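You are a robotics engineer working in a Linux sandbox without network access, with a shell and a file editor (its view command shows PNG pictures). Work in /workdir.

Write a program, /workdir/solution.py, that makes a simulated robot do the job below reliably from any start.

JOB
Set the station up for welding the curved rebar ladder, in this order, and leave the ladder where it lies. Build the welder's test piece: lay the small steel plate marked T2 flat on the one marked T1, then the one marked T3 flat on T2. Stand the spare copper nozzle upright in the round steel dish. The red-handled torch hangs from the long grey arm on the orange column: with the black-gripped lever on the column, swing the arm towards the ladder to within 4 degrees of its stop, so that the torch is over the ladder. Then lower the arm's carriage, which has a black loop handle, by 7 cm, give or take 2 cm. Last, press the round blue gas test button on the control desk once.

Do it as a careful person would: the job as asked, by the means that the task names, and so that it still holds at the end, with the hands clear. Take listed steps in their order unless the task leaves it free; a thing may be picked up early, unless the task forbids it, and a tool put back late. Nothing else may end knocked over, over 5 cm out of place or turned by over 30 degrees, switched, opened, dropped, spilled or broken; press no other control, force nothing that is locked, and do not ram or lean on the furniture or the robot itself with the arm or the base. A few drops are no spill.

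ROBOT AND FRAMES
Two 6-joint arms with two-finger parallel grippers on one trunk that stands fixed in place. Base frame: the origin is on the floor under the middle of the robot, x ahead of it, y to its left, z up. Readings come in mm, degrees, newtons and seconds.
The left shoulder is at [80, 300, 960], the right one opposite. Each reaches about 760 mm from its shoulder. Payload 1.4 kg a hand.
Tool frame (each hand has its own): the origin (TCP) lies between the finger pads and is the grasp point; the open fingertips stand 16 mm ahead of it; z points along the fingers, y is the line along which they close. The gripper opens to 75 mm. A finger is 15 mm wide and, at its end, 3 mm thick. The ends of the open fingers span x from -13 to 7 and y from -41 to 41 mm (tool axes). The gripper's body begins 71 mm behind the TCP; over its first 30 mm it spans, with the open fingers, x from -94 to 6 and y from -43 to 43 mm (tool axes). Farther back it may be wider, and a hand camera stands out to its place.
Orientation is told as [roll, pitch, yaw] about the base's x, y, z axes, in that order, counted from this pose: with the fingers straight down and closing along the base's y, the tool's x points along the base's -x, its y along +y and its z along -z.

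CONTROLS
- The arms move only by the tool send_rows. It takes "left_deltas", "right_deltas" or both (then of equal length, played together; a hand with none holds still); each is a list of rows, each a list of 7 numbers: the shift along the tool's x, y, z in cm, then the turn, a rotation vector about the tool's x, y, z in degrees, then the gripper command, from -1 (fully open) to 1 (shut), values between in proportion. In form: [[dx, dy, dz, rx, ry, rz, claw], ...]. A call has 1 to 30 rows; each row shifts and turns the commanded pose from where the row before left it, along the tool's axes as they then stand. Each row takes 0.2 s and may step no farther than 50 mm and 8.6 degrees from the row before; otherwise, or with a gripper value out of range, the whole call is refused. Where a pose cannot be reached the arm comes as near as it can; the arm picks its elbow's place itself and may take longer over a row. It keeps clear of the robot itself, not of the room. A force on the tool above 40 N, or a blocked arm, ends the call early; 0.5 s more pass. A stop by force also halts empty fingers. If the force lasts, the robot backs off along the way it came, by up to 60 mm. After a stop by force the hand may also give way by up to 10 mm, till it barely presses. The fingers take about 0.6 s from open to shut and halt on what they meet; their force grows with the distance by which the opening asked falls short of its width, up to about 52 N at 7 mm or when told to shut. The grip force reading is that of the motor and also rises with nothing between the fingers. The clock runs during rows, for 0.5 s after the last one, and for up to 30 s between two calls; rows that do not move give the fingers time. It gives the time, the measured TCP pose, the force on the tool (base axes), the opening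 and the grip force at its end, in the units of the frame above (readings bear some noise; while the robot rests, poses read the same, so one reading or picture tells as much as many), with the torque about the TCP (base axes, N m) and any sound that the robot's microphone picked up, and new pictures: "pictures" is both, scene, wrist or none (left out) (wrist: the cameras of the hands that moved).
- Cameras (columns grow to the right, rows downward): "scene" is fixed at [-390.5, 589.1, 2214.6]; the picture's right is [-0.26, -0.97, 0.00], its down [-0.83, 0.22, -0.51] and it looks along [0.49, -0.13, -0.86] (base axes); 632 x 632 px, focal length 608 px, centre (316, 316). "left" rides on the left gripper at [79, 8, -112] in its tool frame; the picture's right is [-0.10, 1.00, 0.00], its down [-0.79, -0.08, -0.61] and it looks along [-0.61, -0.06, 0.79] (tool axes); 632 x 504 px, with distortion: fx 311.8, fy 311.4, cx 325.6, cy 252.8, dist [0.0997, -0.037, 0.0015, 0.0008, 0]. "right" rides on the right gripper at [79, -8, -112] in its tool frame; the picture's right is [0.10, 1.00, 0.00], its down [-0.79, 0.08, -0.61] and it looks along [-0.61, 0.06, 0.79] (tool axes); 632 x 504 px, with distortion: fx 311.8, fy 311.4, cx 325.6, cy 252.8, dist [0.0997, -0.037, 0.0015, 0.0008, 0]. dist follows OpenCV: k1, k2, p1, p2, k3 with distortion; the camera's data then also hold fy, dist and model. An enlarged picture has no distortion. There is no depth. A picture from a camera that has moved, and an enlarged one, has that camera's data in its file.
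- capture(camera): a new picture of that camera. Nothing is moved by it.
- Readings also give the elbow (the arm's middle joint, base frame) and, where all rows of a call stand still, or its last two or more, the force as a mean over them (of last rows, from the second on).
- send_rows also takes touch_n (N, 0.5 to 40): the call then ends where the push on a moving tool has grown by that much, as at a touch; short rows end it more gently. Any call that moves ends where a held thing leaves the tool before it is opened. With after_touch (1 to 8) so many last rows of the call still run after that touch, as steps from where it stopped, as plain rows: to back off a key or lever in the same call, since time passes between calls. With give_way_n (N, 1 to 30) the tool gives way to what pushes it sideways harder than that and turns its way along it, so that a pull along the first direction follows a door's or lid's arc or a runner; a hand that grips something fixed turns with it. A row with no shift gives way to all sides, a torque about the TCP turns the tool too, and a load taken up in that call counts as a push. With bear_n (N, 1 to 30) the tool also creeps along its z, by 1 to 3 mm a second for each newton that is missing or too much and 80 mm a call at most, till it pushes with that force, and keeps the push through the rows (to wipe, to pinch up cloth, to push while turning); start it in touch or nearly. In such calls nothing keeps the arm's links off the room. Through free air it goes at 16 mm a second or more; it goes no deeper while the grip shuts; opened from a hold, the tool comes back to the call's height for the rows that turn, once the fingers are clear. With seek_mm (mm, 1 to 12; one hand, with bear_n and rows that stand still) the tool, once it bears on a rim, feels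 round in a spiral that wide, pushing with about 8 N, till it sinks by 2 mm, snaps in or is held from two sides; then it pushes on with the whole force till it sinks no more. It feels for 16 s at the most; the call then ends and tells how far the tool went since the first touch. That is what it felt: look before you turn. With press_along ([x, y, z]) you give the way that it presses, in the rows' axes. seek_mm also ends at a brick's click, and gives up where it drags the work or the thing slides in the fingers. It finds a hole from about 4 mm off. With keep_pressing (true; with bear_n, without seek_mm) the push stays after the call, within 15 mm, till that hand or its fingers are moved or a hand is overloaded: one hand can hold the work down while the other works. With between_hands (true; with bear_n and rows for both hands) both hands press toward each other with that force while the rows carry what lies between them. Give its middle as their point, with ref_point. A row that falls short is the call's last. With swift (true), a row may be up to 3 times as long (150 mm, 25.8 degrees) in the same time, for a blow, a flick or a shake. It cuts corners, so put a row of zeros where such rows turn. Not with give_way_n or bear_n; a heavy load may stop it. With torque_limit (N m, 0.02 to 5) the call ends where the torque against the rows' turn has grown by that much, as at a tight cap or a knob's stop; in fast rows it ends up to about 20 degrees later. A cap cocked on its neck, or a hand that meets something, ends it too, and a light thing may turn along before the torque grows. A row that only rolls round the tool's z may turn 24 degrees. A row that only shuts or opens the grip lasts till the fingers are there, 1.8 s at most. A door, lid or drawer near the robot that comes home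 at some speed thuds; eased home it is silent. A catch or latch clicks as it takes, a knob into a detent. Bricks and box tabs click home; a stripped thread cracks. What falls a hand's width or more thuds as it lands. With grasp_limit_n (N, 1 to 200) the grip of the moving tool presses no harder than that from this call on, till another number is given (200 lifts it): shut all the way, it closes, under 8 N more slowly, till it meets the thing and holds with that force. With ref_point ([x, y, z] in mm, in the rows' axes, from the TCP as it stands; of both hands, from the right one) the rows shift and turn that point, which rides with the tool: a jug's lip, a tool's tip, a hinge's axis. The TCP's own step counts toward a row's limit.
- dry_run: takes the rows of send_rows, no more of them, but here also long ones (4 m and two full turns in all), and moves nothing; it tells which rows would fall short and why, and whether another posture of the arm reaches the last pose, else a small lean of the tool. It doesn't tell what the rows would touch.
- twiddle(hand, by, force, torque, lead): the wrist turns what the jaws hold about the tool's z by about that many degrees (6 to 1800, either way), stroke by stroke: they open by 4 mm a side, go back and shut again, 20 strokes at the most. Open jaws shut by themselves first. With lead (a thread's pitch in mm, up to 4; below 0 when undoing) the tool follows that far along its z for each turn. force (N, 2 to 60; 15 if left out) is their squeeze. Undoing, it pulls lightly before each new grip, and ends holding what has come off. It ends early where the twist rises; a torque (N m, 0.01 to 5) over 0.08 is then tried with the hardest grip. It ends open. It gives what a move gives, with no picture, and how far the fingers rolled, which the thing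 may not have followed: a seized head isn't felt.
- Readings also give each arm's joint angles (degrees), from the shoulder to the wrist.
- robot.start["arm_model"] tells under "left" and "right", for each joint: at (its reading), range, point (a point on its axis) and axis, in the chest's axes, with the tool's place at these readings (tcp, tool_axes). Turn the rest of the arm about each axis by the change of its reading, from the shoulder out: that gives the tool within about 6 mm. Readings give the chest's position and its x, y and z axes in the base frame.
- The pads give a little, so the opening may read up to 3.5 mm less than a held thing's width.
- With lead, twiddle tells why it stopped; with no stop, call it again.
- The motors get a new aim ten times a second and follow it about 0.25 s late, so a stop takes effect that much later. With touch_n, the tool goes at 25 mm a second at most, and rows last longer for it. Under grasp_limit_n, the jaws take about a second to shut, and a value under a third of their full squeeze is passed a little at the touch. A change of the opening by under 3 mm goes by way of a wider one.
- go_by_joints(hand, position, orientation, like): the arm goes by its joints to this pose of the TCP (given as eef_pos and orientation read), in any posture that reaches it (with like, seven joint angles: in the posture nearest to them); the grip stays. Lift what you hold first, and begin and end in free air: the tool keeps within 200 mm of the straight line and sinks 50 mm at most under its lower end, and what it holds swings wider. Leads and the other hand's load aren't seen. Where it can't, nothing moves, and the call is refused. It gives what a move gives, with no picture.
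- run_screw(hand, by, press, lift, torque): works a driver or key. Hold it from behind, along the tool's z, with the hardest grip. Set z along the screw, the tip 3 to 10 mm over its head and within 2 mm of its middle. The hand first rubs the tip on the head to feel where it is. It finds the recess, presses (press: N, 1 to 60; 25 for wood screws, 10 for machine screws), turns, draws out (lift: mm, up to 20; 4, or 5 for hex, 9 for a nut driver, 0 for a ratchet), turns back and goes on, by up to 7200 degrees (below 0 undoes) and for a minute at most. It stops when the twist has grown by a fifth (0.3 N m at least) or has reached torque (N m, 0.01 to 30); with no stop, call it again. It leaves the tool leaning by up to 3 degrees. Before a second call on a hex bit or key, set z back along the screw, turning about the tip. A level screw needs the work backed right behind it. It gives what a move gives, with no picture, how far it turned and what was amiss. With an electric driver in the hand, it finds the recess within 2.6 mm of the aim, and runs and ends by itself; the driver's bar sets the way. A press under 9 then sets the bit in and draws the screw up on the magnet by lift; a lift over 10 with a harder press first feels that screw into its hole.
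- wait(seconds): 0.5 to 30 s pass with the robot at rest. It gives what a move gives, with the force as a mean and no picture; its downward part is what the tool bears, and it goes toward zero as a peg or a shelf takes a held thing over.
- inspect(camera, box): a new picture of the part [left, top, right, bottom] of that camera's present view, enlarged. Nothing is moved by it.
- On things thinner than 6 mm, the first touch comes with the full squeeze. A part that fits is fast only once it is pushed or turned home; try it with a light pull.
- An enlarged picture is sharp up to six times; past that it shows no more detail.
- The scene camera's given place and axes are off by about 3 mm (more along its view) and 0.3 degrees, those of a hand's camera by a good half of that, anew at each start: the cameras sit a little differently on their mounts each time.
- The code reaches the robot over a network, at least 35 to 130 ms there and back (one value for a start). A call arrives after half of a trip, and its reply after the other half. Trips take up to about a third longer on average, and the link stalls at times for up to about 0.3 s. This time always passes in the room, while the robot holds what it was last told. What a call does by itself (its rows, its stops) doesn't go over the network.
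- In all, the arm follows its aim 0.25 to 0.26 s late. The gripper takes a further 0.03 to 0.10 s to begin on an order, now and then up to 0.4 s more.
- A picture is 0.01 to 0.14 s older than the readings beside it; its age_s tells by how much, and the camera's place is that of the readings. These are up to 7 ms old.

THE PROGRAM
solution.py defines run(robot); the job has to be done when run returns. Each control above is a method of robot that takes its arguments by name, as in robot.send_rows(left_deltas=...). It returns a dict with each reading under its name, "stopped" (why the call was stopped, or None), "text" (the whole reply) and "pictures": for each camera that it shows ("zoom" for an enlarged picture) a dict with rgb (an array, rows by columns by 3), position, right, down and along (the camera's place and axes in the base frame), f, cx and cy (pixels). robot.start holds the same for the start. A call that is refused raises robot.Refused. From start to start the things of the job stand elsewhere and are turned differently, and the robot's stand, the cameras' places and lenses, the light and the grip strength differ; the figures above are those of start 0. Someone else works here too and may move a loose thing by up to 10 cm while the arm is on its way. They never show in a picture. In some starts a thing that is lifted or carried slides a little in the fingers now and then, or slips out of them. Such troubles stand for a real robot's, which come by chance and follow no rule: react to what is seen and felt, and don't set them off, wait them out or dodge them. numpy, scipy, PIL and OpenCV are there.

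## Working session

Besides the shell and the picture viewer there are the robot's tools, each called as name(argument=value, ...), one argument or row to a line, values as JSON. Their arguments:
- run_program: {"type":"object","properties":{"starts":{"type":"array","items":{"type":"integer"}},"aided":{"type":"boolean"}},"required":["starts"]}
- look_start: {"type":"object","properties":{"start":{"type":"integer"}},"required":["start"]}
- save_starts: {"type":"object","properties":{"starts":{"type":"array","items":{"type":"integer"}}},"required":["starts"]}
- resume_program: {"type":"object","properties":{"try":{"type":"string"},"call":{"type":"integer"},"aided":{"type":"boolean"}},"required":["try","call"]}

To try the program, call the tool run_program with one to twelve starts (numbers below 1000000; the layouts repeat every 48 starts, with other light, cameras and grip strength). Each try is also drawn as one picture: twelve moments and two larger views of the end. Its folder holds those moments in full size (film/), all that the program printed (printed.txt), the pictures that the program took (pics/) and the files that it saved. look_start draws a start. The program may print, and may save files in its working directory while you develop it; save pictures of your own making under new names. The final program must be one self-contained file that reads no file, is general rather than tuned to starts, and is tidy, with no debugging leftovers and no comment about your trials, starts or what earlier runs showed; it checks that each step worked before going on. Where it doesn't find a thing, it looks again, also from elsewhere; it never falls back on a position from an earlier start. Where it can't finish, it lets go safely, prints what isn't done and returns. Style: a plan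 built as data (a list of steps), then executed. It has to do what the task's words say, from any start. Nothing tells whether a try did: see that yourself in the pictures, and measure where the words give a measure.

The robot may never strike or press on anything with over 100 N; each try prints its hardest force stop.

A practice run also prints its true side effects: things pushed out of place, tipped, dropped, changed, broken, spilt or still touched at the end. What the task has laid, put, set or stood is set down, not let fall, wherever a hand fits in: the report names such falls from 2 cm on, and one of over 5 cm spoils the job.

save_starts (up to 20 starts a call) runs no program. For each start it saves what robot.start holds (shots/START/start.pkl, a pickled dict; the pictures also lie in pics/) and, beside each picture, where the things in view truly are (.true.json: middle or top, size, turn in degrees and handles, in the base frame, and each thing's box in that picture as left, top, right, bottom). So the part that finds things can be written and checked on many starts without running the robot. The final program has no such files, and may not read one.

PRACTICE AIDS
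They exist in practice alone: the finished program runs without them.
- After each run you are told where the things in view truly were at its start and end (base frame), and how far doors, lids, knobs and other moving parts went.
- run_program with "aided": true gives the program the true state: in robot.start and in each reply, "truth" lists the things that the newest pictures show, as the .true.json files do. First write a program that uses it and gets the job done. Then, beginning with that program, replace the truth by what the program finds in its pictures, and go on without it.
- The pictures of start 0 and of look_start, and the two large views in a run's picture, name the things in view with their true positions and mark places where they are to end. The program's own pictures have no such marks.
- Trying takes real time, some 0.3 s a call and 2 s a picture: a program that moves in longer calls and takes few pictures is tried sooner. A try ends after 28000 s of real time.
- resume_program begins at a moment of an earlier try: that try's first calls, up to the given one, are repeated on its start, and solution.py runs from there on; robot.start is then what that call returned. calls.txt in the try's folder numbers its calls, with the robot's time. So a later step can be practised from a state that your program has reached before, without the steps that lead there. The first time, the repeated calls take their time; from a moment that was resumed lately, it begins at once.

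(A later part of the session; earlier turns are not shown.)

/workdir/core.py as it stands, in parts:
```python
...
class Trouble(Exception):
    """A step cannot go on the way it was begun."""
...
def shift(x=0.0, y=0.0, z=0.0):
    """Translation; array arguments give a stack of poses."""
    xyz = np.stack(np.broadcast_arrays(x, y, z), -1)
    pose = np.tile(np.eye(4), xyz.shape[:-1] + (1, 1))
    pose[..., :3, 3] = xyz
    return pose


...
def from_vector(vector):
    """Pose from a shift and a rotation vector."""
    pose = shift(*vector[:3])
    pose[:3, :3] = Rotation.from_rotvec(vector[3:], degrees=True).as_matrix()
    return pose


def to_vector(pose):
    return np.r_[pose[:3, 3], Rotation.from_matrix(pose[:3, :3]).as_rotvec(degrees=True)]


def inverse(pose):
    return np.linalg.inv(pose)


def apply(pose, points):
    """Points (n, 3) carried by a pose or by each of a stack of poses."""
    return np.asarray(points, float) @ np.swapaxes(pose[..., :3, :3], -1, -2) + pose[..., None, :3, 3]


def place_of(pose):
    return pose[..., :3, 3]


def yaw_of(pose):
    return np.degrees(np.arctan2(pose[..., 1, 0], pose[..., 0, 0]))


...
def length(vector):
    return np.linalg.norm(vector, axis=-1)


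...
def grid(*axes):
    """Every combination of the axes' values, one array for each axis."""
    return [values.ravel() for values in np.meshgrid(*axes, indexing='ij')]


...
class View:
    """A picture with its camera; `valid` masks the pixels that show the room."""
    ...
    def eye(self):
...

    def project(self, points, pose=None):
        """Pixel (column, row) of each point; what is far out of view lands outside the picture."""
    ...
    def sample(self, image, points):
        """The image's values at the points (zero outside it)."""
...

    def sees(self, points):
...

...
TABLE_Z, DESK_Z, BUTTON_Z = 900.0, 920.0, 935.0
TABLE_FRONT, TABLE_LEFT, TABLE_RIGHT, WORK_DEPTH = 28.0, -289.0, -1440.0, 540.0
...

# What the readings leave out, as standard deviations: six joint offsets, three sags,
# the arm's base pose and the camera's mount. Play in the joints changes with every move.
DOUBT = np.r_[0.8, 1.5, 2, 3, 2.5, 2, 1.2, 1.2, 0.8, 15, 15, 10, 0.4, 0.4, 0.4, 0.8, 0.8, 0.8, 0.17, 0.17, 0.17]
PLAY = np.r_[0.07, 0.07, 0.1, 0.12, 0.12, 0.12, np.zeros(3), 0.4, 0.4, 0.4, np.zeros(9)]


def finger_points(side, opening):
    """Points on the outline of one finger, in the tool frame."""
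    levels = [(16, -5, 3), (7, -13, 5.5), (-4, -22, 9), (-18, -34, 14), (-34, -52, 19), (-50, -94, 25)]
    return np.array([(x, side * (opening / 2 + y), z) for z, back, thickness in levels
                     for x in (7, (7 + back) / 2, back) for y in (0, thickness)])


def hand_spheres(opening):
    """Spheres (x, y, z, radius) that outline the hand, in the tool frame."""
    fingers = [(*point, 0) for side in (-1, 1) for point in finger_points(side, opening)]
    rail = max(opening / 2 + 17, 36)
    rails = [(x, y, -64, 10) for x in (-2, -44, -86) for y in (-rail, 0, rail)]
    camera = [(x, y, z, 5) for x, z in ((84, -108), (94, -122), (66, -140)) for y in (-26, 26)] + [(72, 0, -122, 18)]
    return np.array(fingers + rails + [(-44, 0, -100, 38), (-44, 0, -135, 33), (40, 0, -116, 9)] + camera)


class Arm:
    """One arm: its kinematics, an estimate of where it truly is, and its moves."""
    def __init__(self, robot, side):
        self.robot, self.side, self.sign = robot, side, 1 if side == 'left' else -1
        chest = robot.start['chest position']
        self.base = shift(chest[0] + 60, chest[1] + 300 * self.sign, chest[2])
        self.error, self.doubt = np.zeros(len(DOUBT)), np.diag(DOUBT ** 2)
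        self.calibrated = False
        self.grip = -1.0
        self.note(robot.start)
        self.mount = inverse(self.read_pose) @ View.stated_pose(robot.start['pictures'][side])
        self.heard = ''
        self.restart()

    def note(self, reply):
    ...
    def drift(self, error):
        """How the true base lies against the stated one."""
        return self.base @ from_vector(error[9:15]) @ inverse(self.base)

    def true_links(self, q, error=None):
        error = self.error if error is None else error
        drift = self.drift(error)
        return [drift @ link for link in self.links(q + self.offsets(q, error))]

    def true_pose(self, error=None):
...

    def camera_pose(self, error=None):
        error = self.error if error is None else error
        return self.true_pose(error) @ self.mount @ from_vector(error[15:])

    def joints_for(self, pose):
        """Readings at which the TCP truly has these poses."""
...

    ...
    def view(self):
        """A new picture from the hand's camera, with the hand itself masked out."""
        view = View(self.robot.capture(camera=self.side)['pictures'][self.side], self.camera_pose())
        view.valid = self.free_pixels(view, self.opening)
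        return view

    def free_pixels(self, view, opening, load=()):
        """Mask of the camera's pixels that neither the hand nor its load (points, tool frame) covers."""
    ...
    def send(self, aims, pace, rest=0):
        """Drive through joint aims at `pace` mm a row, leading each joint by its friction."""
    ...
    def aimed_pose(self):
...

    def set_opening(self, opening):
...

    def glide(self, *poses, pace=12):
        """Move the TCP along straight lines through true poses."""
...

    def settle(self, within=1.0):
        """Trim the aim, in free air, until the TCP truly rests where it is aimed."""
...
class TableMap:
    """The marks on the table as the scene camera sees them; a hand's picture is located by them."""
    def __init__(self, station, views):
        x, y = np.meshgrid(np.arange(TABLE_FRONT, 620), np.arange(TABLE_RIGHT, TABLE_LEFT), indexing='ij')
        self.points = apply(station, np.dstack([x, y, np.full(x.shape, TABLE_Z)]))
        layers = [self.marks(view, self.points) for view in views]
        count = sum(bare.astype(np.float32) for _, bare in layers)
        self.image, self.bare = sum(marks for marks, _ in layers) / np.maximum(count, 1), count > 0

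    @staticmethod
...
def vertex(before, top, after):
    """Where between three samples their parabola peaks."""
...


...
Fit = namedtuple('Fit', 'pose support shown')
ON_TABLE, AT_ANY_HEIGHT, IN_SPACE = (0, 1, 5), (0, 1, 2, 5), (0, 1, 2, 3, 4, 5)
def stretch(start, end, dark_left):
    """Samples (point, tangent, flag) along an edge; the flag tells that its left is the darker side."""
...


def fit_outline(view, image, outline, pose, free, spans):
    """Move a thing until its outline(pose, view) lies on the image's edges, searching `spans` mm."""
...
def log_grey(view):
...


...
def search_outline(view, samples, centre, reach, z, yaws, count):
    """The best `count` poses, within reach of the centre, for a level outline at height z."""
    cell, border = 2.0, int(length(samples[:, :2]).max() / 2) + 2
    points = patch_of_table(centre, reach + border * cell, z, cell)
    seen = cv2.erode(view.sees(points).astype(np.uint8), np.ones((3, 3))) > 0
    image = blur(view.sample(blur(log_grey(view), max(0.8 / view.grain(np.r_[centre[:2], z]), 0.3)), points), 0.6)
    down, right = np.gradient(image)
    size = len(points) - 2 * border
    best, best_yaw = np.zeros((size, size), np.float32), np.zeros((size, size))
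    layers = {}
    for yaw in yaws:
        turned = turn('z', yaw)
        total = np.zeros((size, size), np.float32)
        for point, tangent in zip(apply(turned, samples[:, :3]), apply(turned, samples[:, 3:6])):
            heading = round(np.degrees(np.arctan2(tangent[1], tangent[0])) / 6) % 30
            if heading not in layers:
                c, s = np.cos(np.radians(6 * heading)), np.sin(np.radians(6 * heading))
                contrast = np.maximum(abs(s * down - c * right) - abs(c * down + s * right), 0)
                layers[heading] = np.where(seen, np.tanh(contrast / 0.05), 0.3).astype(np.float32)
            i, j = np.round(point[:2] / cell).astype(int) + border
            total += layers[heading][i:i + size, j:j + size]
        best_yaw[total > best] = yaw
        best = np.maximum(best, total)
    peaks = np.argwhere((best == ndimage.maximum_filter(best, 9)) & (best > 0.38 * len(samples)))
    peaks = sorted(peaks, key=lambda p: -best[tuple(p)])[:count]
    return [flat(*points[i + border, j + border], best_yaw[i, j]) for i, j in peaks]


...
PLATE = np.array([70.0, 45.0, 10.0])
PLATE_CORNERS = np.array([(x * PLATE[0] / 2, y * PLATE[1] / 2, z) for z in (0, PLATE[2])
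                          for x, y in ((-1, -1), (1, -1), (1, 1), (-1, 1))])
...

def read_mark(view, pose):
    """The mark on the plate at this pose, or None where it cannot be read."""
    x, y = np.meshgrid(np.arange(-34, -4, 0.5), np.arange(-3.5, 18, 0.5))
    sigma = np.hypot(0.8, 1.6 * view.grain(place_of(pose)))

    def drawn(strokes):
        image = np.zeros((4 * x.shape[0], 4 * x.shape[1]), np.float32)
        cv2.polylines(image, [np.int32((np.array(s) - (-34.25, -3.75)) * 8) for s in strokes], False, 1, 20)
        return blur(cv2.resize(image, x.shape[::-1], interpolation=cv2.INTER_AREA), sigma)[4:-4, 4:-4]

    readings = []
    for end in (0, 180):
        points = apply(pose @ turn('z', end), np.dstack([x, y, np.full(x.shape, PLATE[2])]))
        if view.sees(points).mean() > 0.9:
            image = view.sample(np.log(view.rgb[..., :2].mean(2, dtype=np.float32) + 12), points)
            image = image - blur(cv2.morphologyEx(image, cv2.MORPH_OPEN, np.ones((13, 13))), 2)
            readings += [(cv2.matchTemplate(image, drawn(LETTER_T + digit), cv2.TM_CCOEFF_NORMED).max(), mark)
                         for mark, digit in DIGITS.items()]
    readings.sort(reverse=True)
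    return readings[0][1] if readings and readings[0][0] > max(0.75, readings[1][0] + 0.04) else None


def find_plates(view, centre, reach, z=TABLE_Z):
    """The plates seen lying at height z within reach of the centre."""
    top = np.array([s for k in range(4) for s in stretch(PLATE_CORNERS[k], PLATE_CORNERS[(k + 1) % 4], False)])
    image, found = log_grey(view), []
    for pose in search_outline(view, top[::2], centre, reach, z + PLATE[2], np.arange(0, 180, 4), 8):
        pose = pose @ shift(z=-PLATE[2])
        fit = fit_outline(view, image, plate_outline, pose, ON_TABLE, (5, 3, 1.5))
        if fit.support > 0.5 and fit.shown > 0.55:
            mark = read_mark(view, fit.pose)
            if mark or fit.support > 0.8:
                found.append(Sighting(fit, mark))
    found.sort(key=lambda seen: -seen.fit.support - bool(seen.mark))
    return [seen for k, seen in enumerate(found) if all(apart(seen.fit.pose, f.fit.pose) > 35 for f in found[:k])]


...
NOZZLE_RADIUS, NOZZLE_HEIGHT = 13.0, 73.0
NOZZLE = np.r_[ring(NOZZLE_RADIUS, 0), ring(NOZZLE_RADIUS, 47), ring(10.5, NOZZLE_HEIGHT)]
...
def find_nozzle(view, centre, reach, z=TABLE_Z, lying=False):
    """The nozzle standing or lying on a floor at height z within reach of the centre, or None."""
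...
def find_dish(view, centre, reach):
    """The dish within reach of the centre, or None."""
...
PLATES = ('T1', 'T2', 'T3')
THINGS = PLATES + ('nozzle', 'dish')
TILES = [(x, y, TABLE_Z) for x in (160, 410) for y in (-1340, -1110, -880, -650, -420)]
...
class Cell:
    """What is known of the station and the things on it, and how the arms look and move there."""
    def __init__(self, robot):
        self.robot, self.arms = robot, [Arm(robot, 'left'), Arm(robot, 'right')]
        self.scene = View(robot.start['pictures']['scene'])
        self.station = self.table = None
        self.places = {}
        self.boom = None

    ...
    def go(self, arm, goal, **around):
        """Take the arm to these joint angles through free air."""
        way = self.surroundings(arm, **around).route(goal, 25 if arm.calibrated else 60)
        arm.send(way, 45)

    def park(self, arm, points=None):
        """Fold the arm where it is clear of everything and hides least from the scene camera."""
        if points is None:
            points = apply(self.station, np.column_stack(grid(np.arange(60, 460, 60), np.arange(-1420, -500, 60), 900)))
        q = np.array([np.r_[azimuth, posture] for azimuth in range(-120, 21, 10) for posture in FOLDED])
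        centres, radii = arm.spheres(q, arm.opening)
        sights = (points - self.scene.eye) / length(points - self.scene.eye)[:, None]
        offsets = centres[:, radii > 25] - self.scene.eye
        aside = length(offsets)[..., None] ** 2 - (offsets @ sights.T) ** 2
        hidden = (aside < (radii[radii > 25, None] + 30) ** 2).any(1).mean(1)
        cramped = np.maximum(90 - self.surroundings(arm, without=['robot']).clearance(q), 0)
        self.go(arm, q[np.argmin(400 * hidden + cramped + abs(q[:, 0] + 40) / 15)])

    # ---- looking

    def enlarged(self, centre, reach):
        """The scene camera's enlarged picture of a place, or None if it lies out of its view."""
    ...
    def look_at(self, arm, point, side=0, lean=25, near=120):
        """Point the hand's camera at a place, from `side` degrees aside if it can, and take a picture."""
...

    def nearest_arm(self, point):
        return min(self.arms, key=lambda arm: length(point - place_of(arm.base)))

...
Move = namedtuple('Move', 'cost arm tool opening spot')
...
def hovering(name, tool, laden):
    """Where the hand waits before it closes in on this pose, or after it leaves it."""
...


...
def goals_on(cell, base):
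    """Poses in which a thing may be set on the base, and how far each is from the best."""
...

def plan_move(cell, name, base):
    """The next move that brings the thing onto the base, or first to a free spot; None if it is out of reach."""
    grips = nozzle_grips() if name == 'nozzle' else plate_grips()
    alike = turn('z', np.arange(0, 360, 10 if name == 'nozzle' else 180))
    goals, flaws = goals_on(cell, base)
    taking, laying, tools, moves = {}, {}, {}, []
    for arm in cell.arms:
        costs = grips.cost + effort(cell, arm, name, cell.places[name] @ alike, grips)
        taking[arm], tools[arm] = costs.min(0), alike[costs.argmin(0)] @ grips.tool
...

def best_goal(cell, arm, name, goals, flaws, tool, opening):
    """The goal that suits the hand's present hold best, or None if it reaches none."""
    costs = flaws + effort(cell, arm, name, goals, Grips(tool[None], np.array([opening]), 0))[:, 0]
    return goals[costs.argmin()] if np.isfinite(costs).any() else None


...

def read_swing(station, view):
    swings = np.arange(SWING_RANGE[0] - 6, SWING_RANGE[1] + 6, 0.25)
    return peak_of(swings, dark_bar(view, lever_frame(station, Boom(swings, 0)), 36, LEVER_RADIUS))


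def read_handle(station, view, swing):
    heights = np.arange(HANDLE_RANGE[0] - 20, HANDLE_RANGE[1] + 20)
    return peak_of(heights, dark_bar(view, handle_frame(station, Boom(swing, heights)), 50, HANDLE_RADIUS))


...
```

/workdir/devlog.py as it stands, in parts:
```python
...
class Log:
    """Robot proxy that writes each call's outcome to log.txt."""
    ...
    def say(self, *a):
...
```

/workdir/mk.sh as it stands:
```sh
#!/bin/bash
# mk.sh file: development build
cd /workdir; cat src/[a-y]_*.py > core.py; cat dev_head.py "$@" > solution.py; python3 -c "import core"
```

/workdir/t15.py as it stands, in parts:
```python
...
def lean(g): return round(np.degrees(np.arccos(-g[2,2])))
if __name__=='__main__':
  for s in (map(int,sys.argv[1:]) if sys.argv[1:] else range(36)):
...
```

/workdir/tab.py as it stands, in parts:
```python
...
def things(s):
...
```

View /workdir/v/f.png

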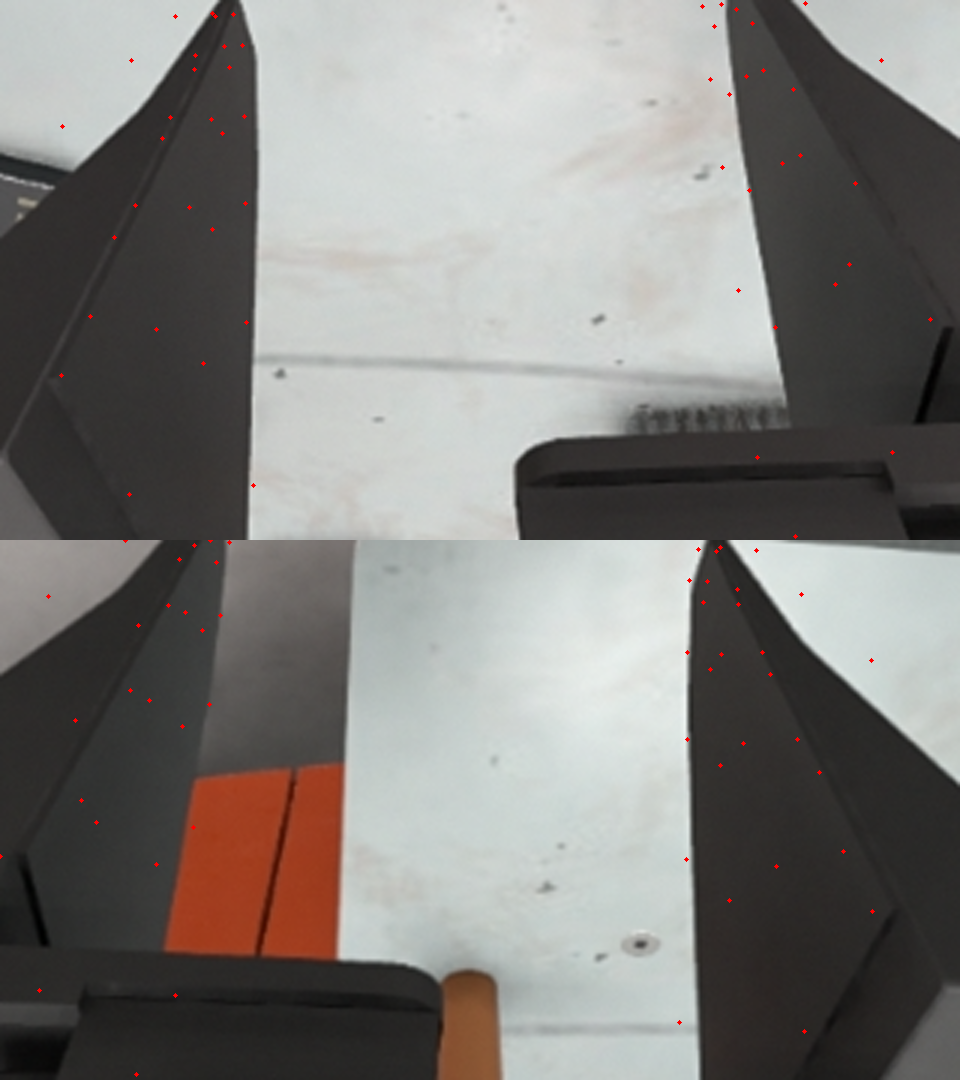

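```bash
cd /workdir && cat > t18.py <<'E'
from core import *
import pickle
from t2 import S
class Rb: pass
data=[]
for s in S:
    rb=Rb();rb.start=pickle.load(open(f'shots/{s}/start.pkl','rb'))
    for h in('left','right'):
        a=Arm(rb,h);v=View(rb.start['pictures'][h],a.mount);data.append((v,a.opening,h,log_grey(v)))
def model(p,opening):
    inner=[(7,0,16),(p[0],0,16),(p[1],0,6),(p[2],0,-8),(p[3],0,-24)]
    outer=[(7,p[7],-25),(7,p[6],-10),(7,p[5],3),(7,p[4],16)]
    out=[]
    for side in(-1,1):
        pts=[(x,side*(opening/2+y),z) for x,y,z in outer+inner][::-side]
        for a,b in zip(pts,pts[1:]): out+=stretch(a,b,True)
    return out
def resid(v,img,samples,pose):
    samples=np.array(samples);px=v.project(apply(pose,samples[:,:3]));al=v.project(apply(pose,samples[:,:3]+samples[:,3:6]))-px
    r=np.c_[-al[:,1],al[:,0]]/length(al)[:,None];st=np.arange(-24,25)/2
    pr=cv2.remap(img,(px[:,None]+st[:,None]*r[:,None]).astype(np.float32),None,cv2.INTER_LINEAR);sl=np.gradient(pr,axis=1)
    k=sl[:,1:-1].argmax(1)+1;i=np.arange(len(k));return px+r*(st[k]+vertex(sl[i,k-1],sl[i,k],sl[i,k+1])/2)[:,None],r,sl[i,k]
p=np.array([-5,-13,-25,-40,3,5,8,13.]);T=np.zeros((len(data),3))
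def pts(p,opening,like):
    inner=[(7,0,16),(p[0],0,16),(p[1],0,6),(p[2],0,-8),(p[3],0,-24)]
    outer=[(7,p[7],-25),(7,p[6],-10),(7,p[5],3),(7,p[4],16)];out=[];n=iter(like)
    for side in(-1,1):
        q=np.array([(x,side*(opening/2+y),z) for x,y,z in outer+inner][::-side],float)
        for a,b in zip(q,q[1:]):
            c=next(n);out+=[a+(b-a)*(k+.5)/c for k in range(c)]
    return np.array(out)
def counts(p):
    inner=[(7,0,16),(p[0],0,16),(p[1],0,6),(p[2],0,-8),(p[3],0,-24)]
    outer=[(7,p[7],-25),(7,p[6],-10),(7,p[5],3),(7,p[4],16)];o=[]
    for side in(-1,1):
        q=np.array((outer+inner)[::-side],float);o+=[max(int(length(b-a)/3),1) for a,b in zip(q,q[1:])]
    return o
for it in range(4):
    fits=[fit_outline(v,img,lambda *_:model(p,o),np.eye(4),(0,1,2),(4,2,1)) for v,o,h,img in data]
    T=np.array([place_of(f.pose) for f in fits]);sup=np.array([f.support for f in fits]);good=sup>np.median(sup)-.1
    m=T[good].mean(0);print(it,'support',np.percentile(sup,[0,10,50,90]).round(2),'mean',m.round(2),'std',T[good].std(0).round(2))
    obs=[(v,o,t-m,resid(v,img,model(p,o),shift(*t))) for (v,o,h,img),t,g in zip(data,T,good) if g];c=counts(p)
    p=least_squares(lambda p:np.concatenate([((v.project(pts(p,o,c)+t+m*0)-px)*r).sum(1)*(s>.04) for v,o,t,(px,r,s) in obs]),p,loss='cauchy').x;print(p.round(1))
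E
python3 t18.py
```

```text
0 support [0.04 0.08 0.12 0.17] mean [-6.06  0.18 -0.89] std [3.41 2.02 7.69]
[  5.9 -16.  -38.3 -43.5  -6.2  -0.3   0.3   4.5]
1 support [0.09 0.12 0.17 0.2 ] mean [-0.06  0.33 -4.85] std [2.35 1.16 6.66]
[ 52.9 -12.9 -43.1 -49.2  -6.6  -1.3  -0.1  -1.8]
2 support [0.06 0.09 0.11 0.14] mean [ 0.4   0.15 -4.66] std [2.66 1.36 4.97]
[111.6  16.7 -34.5 -52.4   1.5  -9.8   0.7  -1.3]
3 support [0.04 0.05 0.07 0.09] mean [ 1.21  0.31 -4.5 ] std [1.84 0.99 3.11]
[130.4  48.5 -21.4 -50.6   2.2   0.3   0.3   1.3]
```

```bash
cd /workdir && sed -i 's/\[::-side\]/[::side]/g' t18.py && python3 t18.py
```

```text
0 support [0.76 0.78 0.81 0.83] mean [-1.09  0.2  -2.03] std [1.53 1.09 1.85]
[ -3.8 -13.3 -22.4 -31.6   1.6   3.8   5.8  11.8]
1 support [0.86 0.89 0.92 0.95] mean [-0.12  0.19 -0.14] std [1.52 1.08 1.84]
[ -3.3 -13.2 -23.1 -33.1   1.1   3.9   5.9  11.4]
2 support [0.86 0.91 0.94 0.95] mean [ 0.03  0.19 -0.3 ] std [1.51 1.08 1.85]
[ -3.  -13.2 -23.1 -33.1   0.9   4.    5.9  11.4]
3 support [0.86 0.91 0.92 0.95] mean [ 0.02  0.19 -0.26] std [1.51 1.08 1.85]
[ -2.9 -13.2 -23.1 -33.1   0.9   4.    5.9  11.4]
```

```bash
cd /workdir && python3 - <<'E'
p='/workdir/src/c_arm.py';s=open(p).read()
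s=s.replace('''# What the readings leave out, as standard deviations: six joint offsets, three sags,
# the arm's base pose and the camera's mount. Play in the joints changes with every move.
DOUBT = np.r_[0.8, 1.5, 2, 3, 2.5, 2, 1.2, 1.2, 0.8, 15, 15, 10, 0.4, 0.4, 0.4, 0.8, 0.8, 0.8, 0.17, 0.17, 0.17]
PLAY = np.r_[0.07, 0.07, 0.1, 0.12, 0.12, 0.12, np.zeros(3), 0.4, 0.4, 0.4, np.zeros(9)]
''','''# What the readings leave out, as standard deviations: six joint offsets, three sags
# and the arm's base pose. Play in the joints changes with every move.
DOUBT = np.r_[0.8, 1.5, 2, 3, 2.5, 2, 1.2, 1.2, 0.8, 15, 15, 10, 0.4, 0.4, 0.4]
PLAY = np.r_[0.07, 0.07, 0.1, 0.12, 0.12, 0.12, 0, 0, 0, 0.4, 0.4, 0.4, 0, 0, 0]
''')
s=s.replace("from_vector(error[9:15])","from_vector(error[9:])")
s=s.replace('''        error = self.error if error is None else error
        return self.true_pose(error) @ self.mount @ from_vector(error[15:])
''','''        return self.true_pose(error) @ self.mount
''')
s=s.replace('''        view = View(self.robot.capture(camera=self.side)['pictures'][self.side], self.camera_pose())
        view.valid = self.free_pixels(view, self.opening)
        return view
''','''        reply = self.robot.capture(camera=self.side)
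        self.note(reply)
        view = View(reply['pictures'][self.side], self.mount)
        if not self.camera_aligned and self.opening > 60:
            fit = fit_outline(view, log_grey(view), lambda *_: finger_outline(self.opening), np.eye(4), (0, 1, 2), (5, 2, 1))
            if fit.support > 0.75:
                self.mount, self.camera_aligned = inverse(fit.pose) @ self.mount, True
        view.pose, view.valid = self.camera_pose(), self.free_pixels(view, self.opening)
        return view
''')
s=s.replace("        self.calibrated = False\n","        self.calibrated = self.camera_aligned = False\n")
s=s.replace('''def hand_spheres(opening):''','''def finger_outline(opening):
    """The fingers' edges as the hand's camera sees them."""
    corners = np.array([(7, 11.4, -25), (7, 5.9, -10), (7, 4, 3), (7, 0.9, 16), (7, 0, 16), (-3, 0, 16), (-33, 0, -24)])
    paths = [((corners + (0, opening / 2, 0)) * (1, side, 1))[::side] for side in (-1, 1)]
    return [sample for path in paths for a, b in zip(path, path[1:]) for sample in stretch(a, b, True)]


def hand_spheres(opening):''')
s=s.replace("levels = [(16, -5, 3), (7, -13, 5.5), (-4, -22, 9), (-18, -34, 14), (-34, -52, 19), (-50, -94, 25)]","levels = [(16, -5, 3), (7, -13, 4), (-4, -22, 6), (-18, -34, 10), (-34, -52, 17), (-50, -94, 25)]")
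open(p,'w').write(s)

p='/workdir/src/d_vision.py';s=open(p).read()
s=s.replace('''        self.image, self.bare = sum(marks for marks, _ in layers) / np.maximum(count, 1), count > 0
''','''        self.image = sum(marks for marks, _ in layers) / np.maximum(count, 1)
        plain = np.any([self.plain(view) for view in views], 0)
        self.room = ndimage.distance_transform_edt(plain)

    def plain(self, view):
        """Where the view shows nothing lying on the table."""
        grey = np.exp(view.sample(log_grey(view), self.points)).clip(0, 255).astype(np.uint8)
        odd = (abs(np.log(grey + 1.0) - np.log(cv2.medianBlur(grey, 61) + 1.0)) > 0.2).astype(np.uint8)
        parts, _ = ndimage.label(cv2.dilate(odd, np.ones((7, 7))))
        return view.sees(self.points) & (grey > 70) & ((parts == 0) | (np.bincount(parts.ravel())[parts] < 900))

    def bare_around(self, x, y):
        """How far the table is bare around these places of the station's frame."""
        return self.room[(x - TABLE_FRONT).astype(int), (y - TABLE_RIGHT).astype(int)]
''')
s=s.replace('''def read_mark(view, pose):''','''def top_outline(pose=None, view=None):
    return [sample for k in range(4) for sample in stretch(PLATE_CORNERS[4 + k], PLATE_CORNERS[4 + (k + 1) % 4], False)]


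def read_mark(view, pose):''')
s=s.replace('''    top = np.array([s for k in range(4) for s in stretch(PLATE_CORNERS[k], PLATE_CORNERS[(k + 1) % 4], False)])
''','''    top = np.array(top_outline()) - (0, 0, PLATE[2], 0, 0, 0, 0)
''')
s=s.replace('''        fit = fit_outline(view, image, plate_outline, pose, ON_TABLE, (5, 3, 1.5))
''','''        fit = fit_outline(view, image, outline_for('T1', pose), pose, ON_TABLE, (5, 3, 1.5))
''')
s=s.replace('''    seen = cv2.erode(view.sees(points).astype(np.uint8), np.ones((3, 3))) > 0
''','''    steep = view.eye[2] - z > 0.27 * length(view.eye - points)
    seen = cv2.erode((view.sees(points) & steep).astype(np.uint8), np.ones((3, 3))) > 0
''')
s+='''

def outline_for(name, pose):
    """The outline by which a resting thing is fitted; a stacked plate shows only its top for sure."""
    return {'nozzle': nozzle_outline, 'dish': dish_outline}.get(name, top_outline if pose[2, 3] > TABLE_Z + 5 else plate_outline)
'''
open(p,'w').write(s)

p='/workdir/src/f_cell.py';s=open(p).read()
a=s.index("    def nearest_arm(self")
s=s[:a]+'''    def take_note(self, view, names, centre, reach):
        """Note where the view shows things near the centre; returns the names of those it shows."""
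        found = {}
        if set(names) & set(PLATES):
            for z in sorted({TABLE_Z} | {self.level_of(name) for name in names if name in PLATES}):
                for fit, mark in find_plates(view, centre, reach, z):
                    if mark and (mark not in found or z == self.level_of(mark)):
                        found[mark] = fit
                    elif not mark:
                        self.hints.append(place_of(fit.pose))
        if 'dish' in names:
            found['dish'] = find_dish(view, centre, reach)
        if 'nozzle' in names:
            found['nozzle'] = find_nozzle(view, centre, reach)
        found = {name: fit for name, fit in found.items() if fit}
        self.places.update({name: fit.pose for name, fit in found.items()})
        return set(found)

    def level_of(self, name):
        return TABLE_Z + 10 * round((self.places[name][2, 3] - TABLE_Z) / 10) if name in self.places else TABLE_Z

    def survey(self, names=THINGS):
        """Clear the scene camera's view and note where it shows the things."""
        for arm in self.arms:
            self.park(arm)
        views = [(centre, self.enlarged(centre, 230)) for centre in apply(self.station, TILES)]
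        views = [(centre, view) for centre, view in views if view]
        self.table = self.table or TableMap(self.station, [view for _, view in views])
        return set().union(*[self.take_note(view, names, centre, 150) for centre, view in views])

    def leads(self, name):
        """Places worth a close look for the thing, the likeliest first."""
        if name in self.places:
            yield place_of(self.places[name])
        if name in self.survey([name]):
            yield place_of(self.places[name])
        self.places.pop(name, None)
        known = [place_of(pose) for pose in self.places.values()]
        for hint in list(self.hints) * (name in PLATES):
            if all(length(hint - place) > 40 for place in known):
                known.append(hint)
                yield hint
        yield from apply(self.station, TILES)

    def find(self, name, arm=None):
        """Place the thing by a close look with a hand's camera; returns the arm that saw it."""
        for point in self.leads(name):
            looker = min(self.arms, key=lambda a: length(point - place_of(a.base)) - 150 * (a is arm))
            self.make_room_for(looker)
            for side, lean, near in ((0, 25, 140), (40, 35, 200)):
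                try:
                    view = self.look_at(looker, point, side, lean, near)
                except Trouble:
                    continue
                if name in self.take_note(view, [name], point, 150):
                    return looker
        raise Trouble(f'{name} is nowhere to be seen')

    def make_room_for(self, arm):
        for other in self.arms:
            if other is not arm:
                self.park(other)

    def find_station(self):
        self.station = find_station([self.scene])
        if self.station is None:
            raise Trouble('the station is not recognised')
'''
s=s.replace('''        self.places = {}
''','''        self.places, self.hints, self.parked = {}, [], set()
''')
s=s.replace('''        arm.send(way, 45)
''','''        self.parked.discard(arm)
        arm.send(way, 45)
''')
s=s.replace('''    def park(self, arm, points=None):
        """Fold the arm where it is clear of everything and hides least from the scene camera."""
        if points is None:
            points = apply(''','''    def park(self, arm):
        """Fold the arm where it is clear of everything and hides least from the scene camera."""
        if arm in self.parked:
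            return
        points = apply(''')
s=s.replace('''abs(q[:, 0] + 40) / 15)])
''','''abs(q[:, 0] + 40) / 15)])
        self.parked.add(arm)
''')
open(p,'w').write(s)
E
cat > src/h_handling.py <<'E'


# ---------------------------------------------------------------- picking and placing

def body_of(name):
    """Points that outline a thing, in its own frame."""
    if name == 'nozzle':
        return NOZZLE[::2]
    return np.r_[np.column_stack(grid(np.linspace(-35, 35, 5), (-22.5, 0, 22.5), [0])), PLATE_CORNERS[4:]]


def refit(view, name, pose, free, outline=None):
    """The thing's pose fitted anew to a close view, or None if it does not lie about there."""
    fit = fit_outline(view, log_grey(view), outline or outline_for(name, pose), pose, free, (7, 4, 2, 1.2))
    near = length(place_of(fit.pose) - place_of(pose)) < 14
    return fit.pose if fit.support > 0.55 and fit.shown > 0.25 and near else None


def pick(cell, name, move):
    """Close the hand on the thing and lift it; returns the thing's pose in the tool frame."""
    arm, pose = move.arm, cell.places[name]
    arm.set_opening(move.opening)
    cell.go(arm, arm.joints_for(hovering(name, pose @ move.tool, False)))
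    arm.settle(2.5)
    view = arm.view()
    pose = refit(view, name, pose, (0, 1, 2) if name == 'nozzle' else AT_ANY_HEIGHT)
    if pose is None:
        raise Trouble(f'{name} is no longer where it was')
    tool = pose @ move.tool
    if name != 'nozzle':
        arm.glide(shift(z=13) @ tool)
        arm.settle(0.7)
    arm.glide(tool, pace=8)
    arm.settle(1.5)
    held = inverse(arm.true_pose()) @ pose
    arm.set_opening(0)
    width = 2 * NOZZLE_RADIUS if name == 'nozzle' else PLATE[int(move.opening < PLATE[0])]
    if not width - 7 < arm.opening < width + 4:
        raise Trouble(f'the fingers did not get {name}')
    cell.load = arm, name, held
    arm.glide(shift(z=10) @ tool, hovering(name, tool, True), pace=8)
    arm.settle(3)
    return check_hold(cell, arm.view())


def check_hold(cell, view):
    """See how the thing sits in the fingers."""
    arm, name, held = cell.load
    pose = refit(view, name, arm.true_pose() @ held, IN_SPACE, nozzle_outline if name == 'nozzle' else plate_outline)
    if pose is not None:
        cell.load = arm, name, inverse(arm.true_pose()) @ pose
    return cell.load[2]


def carry(cell, goal):
    """Bring the load to hover over its goal."""
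    arm, name, held = cell.load
    cell.go(arm, arm.joints_for(hovering(name, goal @ inverse(held), True)), without=[name], load=apply(held, body_of(name)))
    arm.settle(2.5)


def set_down(cell, goal, opening):
    """Lower the load until it rests, let go and draw back."""
    arm, name, held = cell.load
    tool = goal @ inverse(held)
    arm.glide(shift(z=9) @ tool, pace=8)
    arm.settle(1.2)
    for depth in (5, 9, 13, 17, 21):
        arm.glide(shift(z=-depth) @ tool, pace=4)
        if arm.true_pose()[2, 3] > tool[2, 3] - depth + 3.5:
            break
    cell.places[name] = goal
    arm.set_opening(opening)
    cell.load = None
    arm.glide(shift(z=14) @ tool if name != 'nozzle' else tool, hovering(name, tool, False), pace=8)


def bring(cell, name, base):
    """Move the thing onto the base."""
    for _ in range(4):
        for thing in (base, name):
            if thing not in cell.places:
                cell.find(thing)
        move = plan_move(cell, name, base)
        arm = move.arm if move else None
        if move is None or move.spot is None:
            cell.find(base, arm)
        looker = cell.find(name, arm)
        move = plan_move(cell, name, base)
        if move is None:
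            raise Trouble(f'{name} is out of reach')
        if move.arm is not looker:
            cell.find(name, move.arm)
        held = pick(cell, name, move)
        if move.spot is not None:
            carry(cell, move.spot)
            check_hold(cell, move.arm.view())
            set_down(cell, move.spot, move.opening)
            continue
        goal = best_goal(cell, move.arm, name, *goals_on(cell, base), move.tool, move.opening)
        carry(cell, goal)
        view = move.arm.view()
        held = check_hold(cell, view)
        view.valid = move.arm.free_pixels(view, move.arm.opening, apply(held, body_of(name)))
        under = refit(view, base, cell.places[base], (0, 1) if base == 'dish' else ON_TABLE)
        if under is not None:
            goal = under @ inverse(cell.places[base]) @ goal
        set_down(cell, goal, move.opening)
        return
E
cat > dev_trace.py <<'E'
"""Wraps functions of core so that a try leaves a trace and its views."""
import core, pickle, time, functools, traceback, os, cv2
import numpy as np
from devlog import Log
def brief(x):
    if isinstance(x, core.Arm): return x.side
    if isinstance(x, core.View): return f'view{getattr(x,"no","")}'
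    if isinstance(x, (core.Cell, core.TableMap)): return ''
    if isinstance(x, core.Move): return f'Move({x.cost:.0f} {x.arm.side} open={x.opening} lean={np.degrees(np.arccos(-x.tool[2,2])):.0f} at={core.place_of(x.tool@core.FINGERTIP).round().tolist()} spot={brief(x.spot)})'
    if isinstance(x, core.Fit): return f'Fit({brief(x.pose)} sup={x.support:.2f} shown={x.shown:.2f})'
    if isinstance(x, np.ndarray):
        if x.shape == (4, 4):
            tilt = np.degrees(np.arccos(np.clip(x[2, 2], -1, 1)))
            return '<%.1f %.1f %.1f y%.0f t%.1f>' % (*x[:3, 3], core.yaw_of(x), tilt)
        return str(x.round(1).tolist()).replace(' ', '') if x.size < 8 else f'arr{x.shape}'
    if isinstance(x, (list, tuple, set)): return '[' + ' '.join(brief(y) for y in list(x)[:8]) + ']'
    if isinstance(x, float): return f'{x:.2f}'
    if callable(x): return getattr(x, '__name__', 'f')
    return str(x)
def attach(robot, names):
    robot = Log(robot); depth = [0]; os.makedirs('views', exist_ok=True); robot.views = []
    def wrap(owner, name):
        fn = getattr(owner, name, None)
        if fn is None: return
        @functools.wraps(fn)
        def w(*a, **k):
            head = ' ' * depth[0] + f"{name}({' '.join(brief(x) for x in a)} {' '.join(f'{p}={brief(v)}' for p, v in k.items())})"
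            n, t = robot.n, time.process_time(); big = name in BIG
            if big: robot.say(head + ' {')
            depth[0] += 1
            try: r = fn(*a, **k)
            except Exception as e:
                robot.say(head, 'RAISED', repr(e)); raise
            finally: depth[0] -= 1
            if isinstance(r, core.View) and not hasattr(r, 'no'):
                r.no = robot.n; robot.views.append((r, robot.last.get('truth')))
            extra = ''
            if name == 'settle': extra = brief(core.to_vector(core.inverse(a[0].aimed_pose()) @ a[0].true_pose())) + f' calls={robot.n - n}'
            if name == 'glide': extra = 'off' + brief(core.place_of(a[0].true_pose()) - core.place_of(a[0].aimed_pose()))
            if name == 'take_note': extra = ' '.join(f'{k}{brief(a[0].places[k])}' for k in r)
            dt = time.process_time() - t
            robot.say((' ' * depth[0] + '} ' + name) if big else head, '->', brief(r), extra, f'[{dt:.0f}s]' if dt > 2 else '')
            return r
        setattr(owner, name, w)
    for n in names:
        o, _, f = n.rpartition('.')
        wrap(getattr(core, o) if o else core, f)
    fo = core.fit_outline
    def fit_outline(view, image, outline, pose, free, spans):
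        r = fo(view, image, outline, pose, free, spans)
        if len(spans) >= 4: robot.say(' ' * depth[0], 'fit', brief(view), brief(pose), '->', brief(r), 'moved', brief(core.to_vector(core.inverse(pose) @ r.pose))); view.fits = getattr(view, 'fits', []) + [(np.array(outline(r.pose, view)), pose, r.pose)]
        return r
    core.fit_outline = fit_outline
    return robot
BIG = {'bring', 'pick', 'carry', 'set_down', 'find', 'survey', 'drag', 'swing_boom', 'lower_carriage', 'press_button', 'stack', 'stand_nozzle', 'recover', 'work_bar', 'right_nozzle'}
NAMES = list(BIG - {'find', 'survey'}) + ['Cell.find', 'Cell.survey', 'Cell.take_note', 'Cell.look_at', 'Cell.enlarged', 'Cell.park', 'Arm.view', 'Arm.settle', 'Arm.glide', 'TableMap.locate', 'plan_move', 'best_goal', 'check_hold', 'read_swing', 'read_handle', 'find_button', 'plan_drag']
def dump(robot, cell=None):
    for v, truth in robot.views:
        ok, png = cv2.imencode('.png', v.rgb); d = dict(v.__dict__); d['rgb'] = png; d['valid'] = np.packbits(v.valid); d['truth'] = truth
        pickle.dump(d, open(f'views/{v.no}.pkl', 'wb'))
def load(path):
    d = pickle.load(open(path, 'rb')); v = core.View.__new__(core.View); d['rgb'] = cv2.imdecode(d['rgb'], 1)
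    d['valid'] = np.unpackbits(d['valid'])[:d['rgb'].shape[0] * d['rgb'].shape[1]].reshape(d['rgb'].shape[:2]); v.__dict__.update(d); return v
E
cat > e4.py <<'E'
import dev_trace
def run(robot):
    robot = dev_trace.attach(robot, dev_trace.NAMES)
    cell = core.Cell(robot); cell.load = None
    try:
        cell.find_station(); cell.survey()
        for name, base in (('T2', 'T1'), ('T3', 'T2'), ('nozzle', 'dish')):
            core.bring(cell, name, base)
            if name != 'nozzle': cell.find(name)
    except Trouble as e:
        print('trouble', e)
    finally:
        dev_trace.dump(robot)
E
./mk.sh e4.py
```

```text
(no output)
```

run_program(
  starts=[3,20],
  aided=true,
)

```text
start 3: the program crashed; ended at 26 s after 14 calls; force stops 0; side effects: none; picture: runs/012_start3/film.png
truly, at the start (base frame, mm): steel test coupon middle [495.0, 304.0, 905.0], turned -137.0 degrees; steel test coupon middle [389.0, 84.0, 905.0], turned 46.0 degrees; steel test coupon middle [486.0, -59.0, 905.0], turned 54.0 degrees; copper gas nozzle middle [587.0, -384.0, 936.0], turned -117.0 degrees; steel parts dish middle [611.0, -218.0, 921.0], turned 38.0 degrees; torch swing lever middle [273.0, 952.0, 1192.0], turned to 25.0 degrees (shut 0.0, open 32.0); torch lift carriage middle [279.0, 909.0, 1257.0], slid to 90.0 (shut -8.0, open 100.0); gas test button middle [18.0, 725.0, 930.0], slid to -0.0 (shut 0.0, open 5.0); curved rebar ladder middle [1295.0, -295.0, 913.0], turned 180.0 degrees; wire brush middle [605.0, 460.0, 920.0], turned -87.0 degrees; spanner middle [665.0, 390.0, 904.0], turned -96.0 degrees; ribbed cross bar middle [595.0, 27.0, 904.0], turned -88.0 degrees; ribbed cross bar middle [625.0, 39.0, 904.0],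 turned -89.0 degrees; ribbed cross bar middle [655.0, 51.0, 904.0], turned -91.0 degrees
truly, at the end (base frame, mm): steel test coupon middle [495.0, 304.0, 905.0], turned -137.0 degrees; steel test coupon middle [389.0, 84.0, 905.0], turned 46.0 degrees; steel test coupon middle [486.0, -59.0, 905.0], turned 54.0 degrees; copper gas nozzle middle [587.0, -384.0, 936.0], turned -117.0 degrees; steel parts dish middle [611.0, -218.0, 921.0], turned 38.0 degrees; torch swing lever middle [273.0, 952.0, 1192.0], turned to 25.0 degrees (shut 0.0, open 32.0); torch lift carriage middle [279.0, 909.0, 1257.0], slid to 90.0 (shut -8.0, open 100.0); gas test button middle [18.0, 725.0, 930.0], slid to -0.0 (shut 0.0, open 5.0); curved rebar ladder middle [1295.0, -295.0, 913.0], turned 180.0 degrees; ribbed cross bar middle [595.0, 27.0, 904.0], turned -88.0 degrees; ribbed cross bar middle [625.0, 39.0, 904.0], turned -89.0 degrees; ribbed cross bar middle [655.0, 51.0, 904.0], turned -91.0 degrees; wire brush middle [605.0, 460.0, 920.0], turned -87.0 degrees; spanner middle [665.0, 390.0, 904.0], turned -96.0 degrees
truly, parts that move: torch swing lever turns from 0 (shut) to 32 (open) degrees: 25 at the start, 25 to 25 on the way, 25 at the end; torch lift carriage slides from -8 (shut) to 100 (open) mm: 90 at the start, 90 to 90 on the way, 90 at the end; gas test button slides from 0 (shut) to 5 (open) mm: -0 at the start, -0 to -0 on the way, -0 at the end; weld button slides from 0 (shut) to 5 (open) mm: -0 at the start, -0 to -0 on the way, -0 at the end; pusher valve knob turns from 0 (shut) to 76 (open) degrees: 0 at the start, 0 to 0 on the way, 0 at the end; clamp valve knob turns from 0 (shut) to 76 (open) degrees: 0 at the start, 0 to 0 on the way, 0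 at the end
Traceback (most recent call last):
  File "solution.py", line 13, in run
    core.bring(cell, name, base)
    ~~~~~~~~~~^^^^^^^^^^^^^^^^^^
  File "/workdir/dev_trace.py", line 31, in w
    try: r = fn(*a, **k)
             ~~^^^^^^^^^
  File "/workdir/core.py", line 1279, in bring
    cell.find(base, arm)
    ~~~~~~~~~^^^^^^^^^^^
  File "/workdir/dev_trace.py", line 31, in w
    try: r = fn(*a, **k)
             ~~^^^^^^^^^
  File "/workdir/core.py", line 1071, in find
    view = self.look_at(looker, point, side, lean, near)
  File "/workdir/dev_trace.py", line 31, in w
    try: r = fn(*a, **k)
             ~~^^^^^^^^^
  File "/workdir/core.py", line 1016, in look_at
    view = arm.view()
  File "/workdir/dev_trace.py", line 31, in w
    try: r = fn(*a, **k)
             ~~^^^^^^^^^
  File "/workdir/core.py", line 394, in view
    self.note(reply)
    ~~~~~~~~~^^^^^^^
  File "/workdir/core.py", line 307, in note
    roll, pitch, yaw = reading('orientation')
                       ~~~~~~~^^^^^^^^^^^^^^^
  File "/workdir/core.py", line 305, in reading
    return np.array(reply[f'{self.side}_{name}'], float)
                    ~~~~~^^^^^^^^^^^^^^^^^^^^^^^
KeyError: 'left_orientation'

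start 20: the program crashed; ended at 22 s after 14 calls; force stops 0; side effects: none; picture: runs/012_start20/film.png
truly, at the start (base frame, mm): steel test coupon middle [540.0, -19.0, 905.0], turned -142.0 degrees; steel test coupon middle [633.0, 67.0, 905.0], turned 106.0 degrees; steel test coupon middle [588.0, -158.0, 905.0], turned -56.0 degrees; copper gas nozzle middle [642.0, -450.0, 936.0], turned 84.0 degrees; steel parts dish middle [553.0, -327.0, 921.0], turned -94.0 degrees; torch swing lever middle [423.0, 902.0, 1192.0], turned to 25.0 degrees (shut 0.0, open 32.0); torch lift carriage middle [429.0, 859.0, 1257.0], slid to 90.0 (shut -8.0, open 100.0); gas test button middle [168.0, 675.0, 930.0], slid to -0.0 (shut 0.0, open 5.0); curved rebar ladder middle [1445.0, -345.0, 913.0], turned 180.0 degrees; wire brush middle [755.0, 410.0, 920.0], turned -87.0 degrees; ribbed cross bar middle [653.0, -124.0, 904.0], turned -88.0 degrees; weld button middle [260.0, 675.0, 930.0], slid to -0.0 (shut 0.0, open 5.0); spanner middle [815.0, 340.0, 904.0], turned -96.0 degrees; ribbed cross bar middle [683.0, -112.0, 904.0], turned -89.0 degrees
truly, at the end (base frame, mm): steel test coupon middle [540.0, -19.0, 905.0], turned -142.0 degrees; steel test coupon middle [633.0, 67.0, 905.0], turned 106.0 degrees; steel test coupon middle [588.0, -158.0, 905.0], turned -56.0 degrees; copper gas nozzle middle [642.0, -450.0, 936.0], turned 84.0 degrees; steel parts dish middle [553.0, -327.0, 921.0], turned -94.0 degrees; torch swing lever middle [423.0, 902.0, 1192.0], turned to 25.0 degrees (shut 0.0, open 32.0); torch lift carriage middle [429.0, 859.0, 1257.0], slid to 90.0 (shut -8.0, open 100.0); gas test button middle [168.0, 675.0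, 930.0], slid to -0.0 (shut 0.0, open 5.0); curved rebar ladder middle [1445.0, -345.0, 913.0], turned 180.0 degrees; ribbed cross bar middle [653.0, -124.0, 904.0], turned -88.0 degrees; ribbed cross bar middle [683.0, -112.0, 904.0], turned -89.0 degrees; ribbed cross bar middle [713.0, -100.0, 904.0], turned -91.0 degrees; wire brush middle [755.0, 410.0, 920.0], turned -87.0 degrees; spanner middle [815.0, 340.0, 904.0], turned -96.0 degrees; near outer centring finger middle [929.0, 139.0, 904.0], slid to 0.0 (shut 0.0, open 170.0)
truly, parts that move: torch swing lever turns from 0 (shut) to 32 (open) degrees: 25 at the start, 25 to 25 on the way, 25 at the end; torch lift carriage slides from -8 (shut) to 100 (open) mm: 90 at the start, 90 to 90 on the way, 90 at the end; gas test button slides from 0 (shut) to 5 (open) mm: -0 at the start, -0 to -0 on the way, -0 at the end; weld button slides from 0 (shut) to 5 (open) mm: -0 at the start, -0 to -0 on the way, -0 at the end; pusher valve knob turns from 0 (shut) to 76 (open) degrees: 0 at the start, 0 to 0 on the way, 0 at the end; bend button slides from 0 (shut) to 5 (open) mm: -0 at the start, -0 to -0 on the way, -0 at the end; clamp valve knob turns from 0 (shut) to 76 (open) degrees: 0 at the start, 0 to 0 on the way, 0 at the end; current dial turns from 0 (shut) to 240 (open) degrees: 0 at the start, 0 to 0 on the way, 0 at the end
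Traceback (most recent call last):
  File "solution.py", line 13, in run
    core.bring(cell, name, base)
    ~~~~~~~~~~^^^^^^^^^^^^^^^^^^
  File "/workdir/dev_trace.py", line 31, in w
    try: r = fn(*a, **k)
             ~~^^^^^^^^^
  File "/workdir/core.py", line 1279, in bring
    cell.find(base, arm)
    ~~~~~~~~~^^^^^^^^^^^
  File "/workdir/dev_trace.py", line 31, in w
    try: r = fn(*a, **k)
             ~~^^^^^^^^^
  File "/workdir/core.py", line 1071, in find
    view = self.look_at(looker, point, side, lean, near)
  File "/workdir/dev_trace.py", line 31, in w
    try: r = fn(*a, **k)
             ~~^^^^^^^^^
  File "/workdir/core.py", line 1016, in look_at
    view = arm.view()
  File "/workdir/dev_trace.py", line 31, in w
    try: r = fn(*a, **k)
             ~~^^^^^^^^^
  File "/workdir/core.py", line 394, in view
    self.note(reply)
    ~~~~~~~~~^^^^^^^
  File "/workdir/core.py", line 307, in note
    roll, pitch, yaw = reading('orientation')
                       ~~~~~~~^^^^^^^^^^^^^^^
  File "/workdir/core.py", line 305, in reading
    return np.array(reply[f'{self.side}_{name}'], float)
                    ~~~~~^^^^^^^^^^^^^^^^^^^^^^^
KeyError: 'left_orientation'
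```

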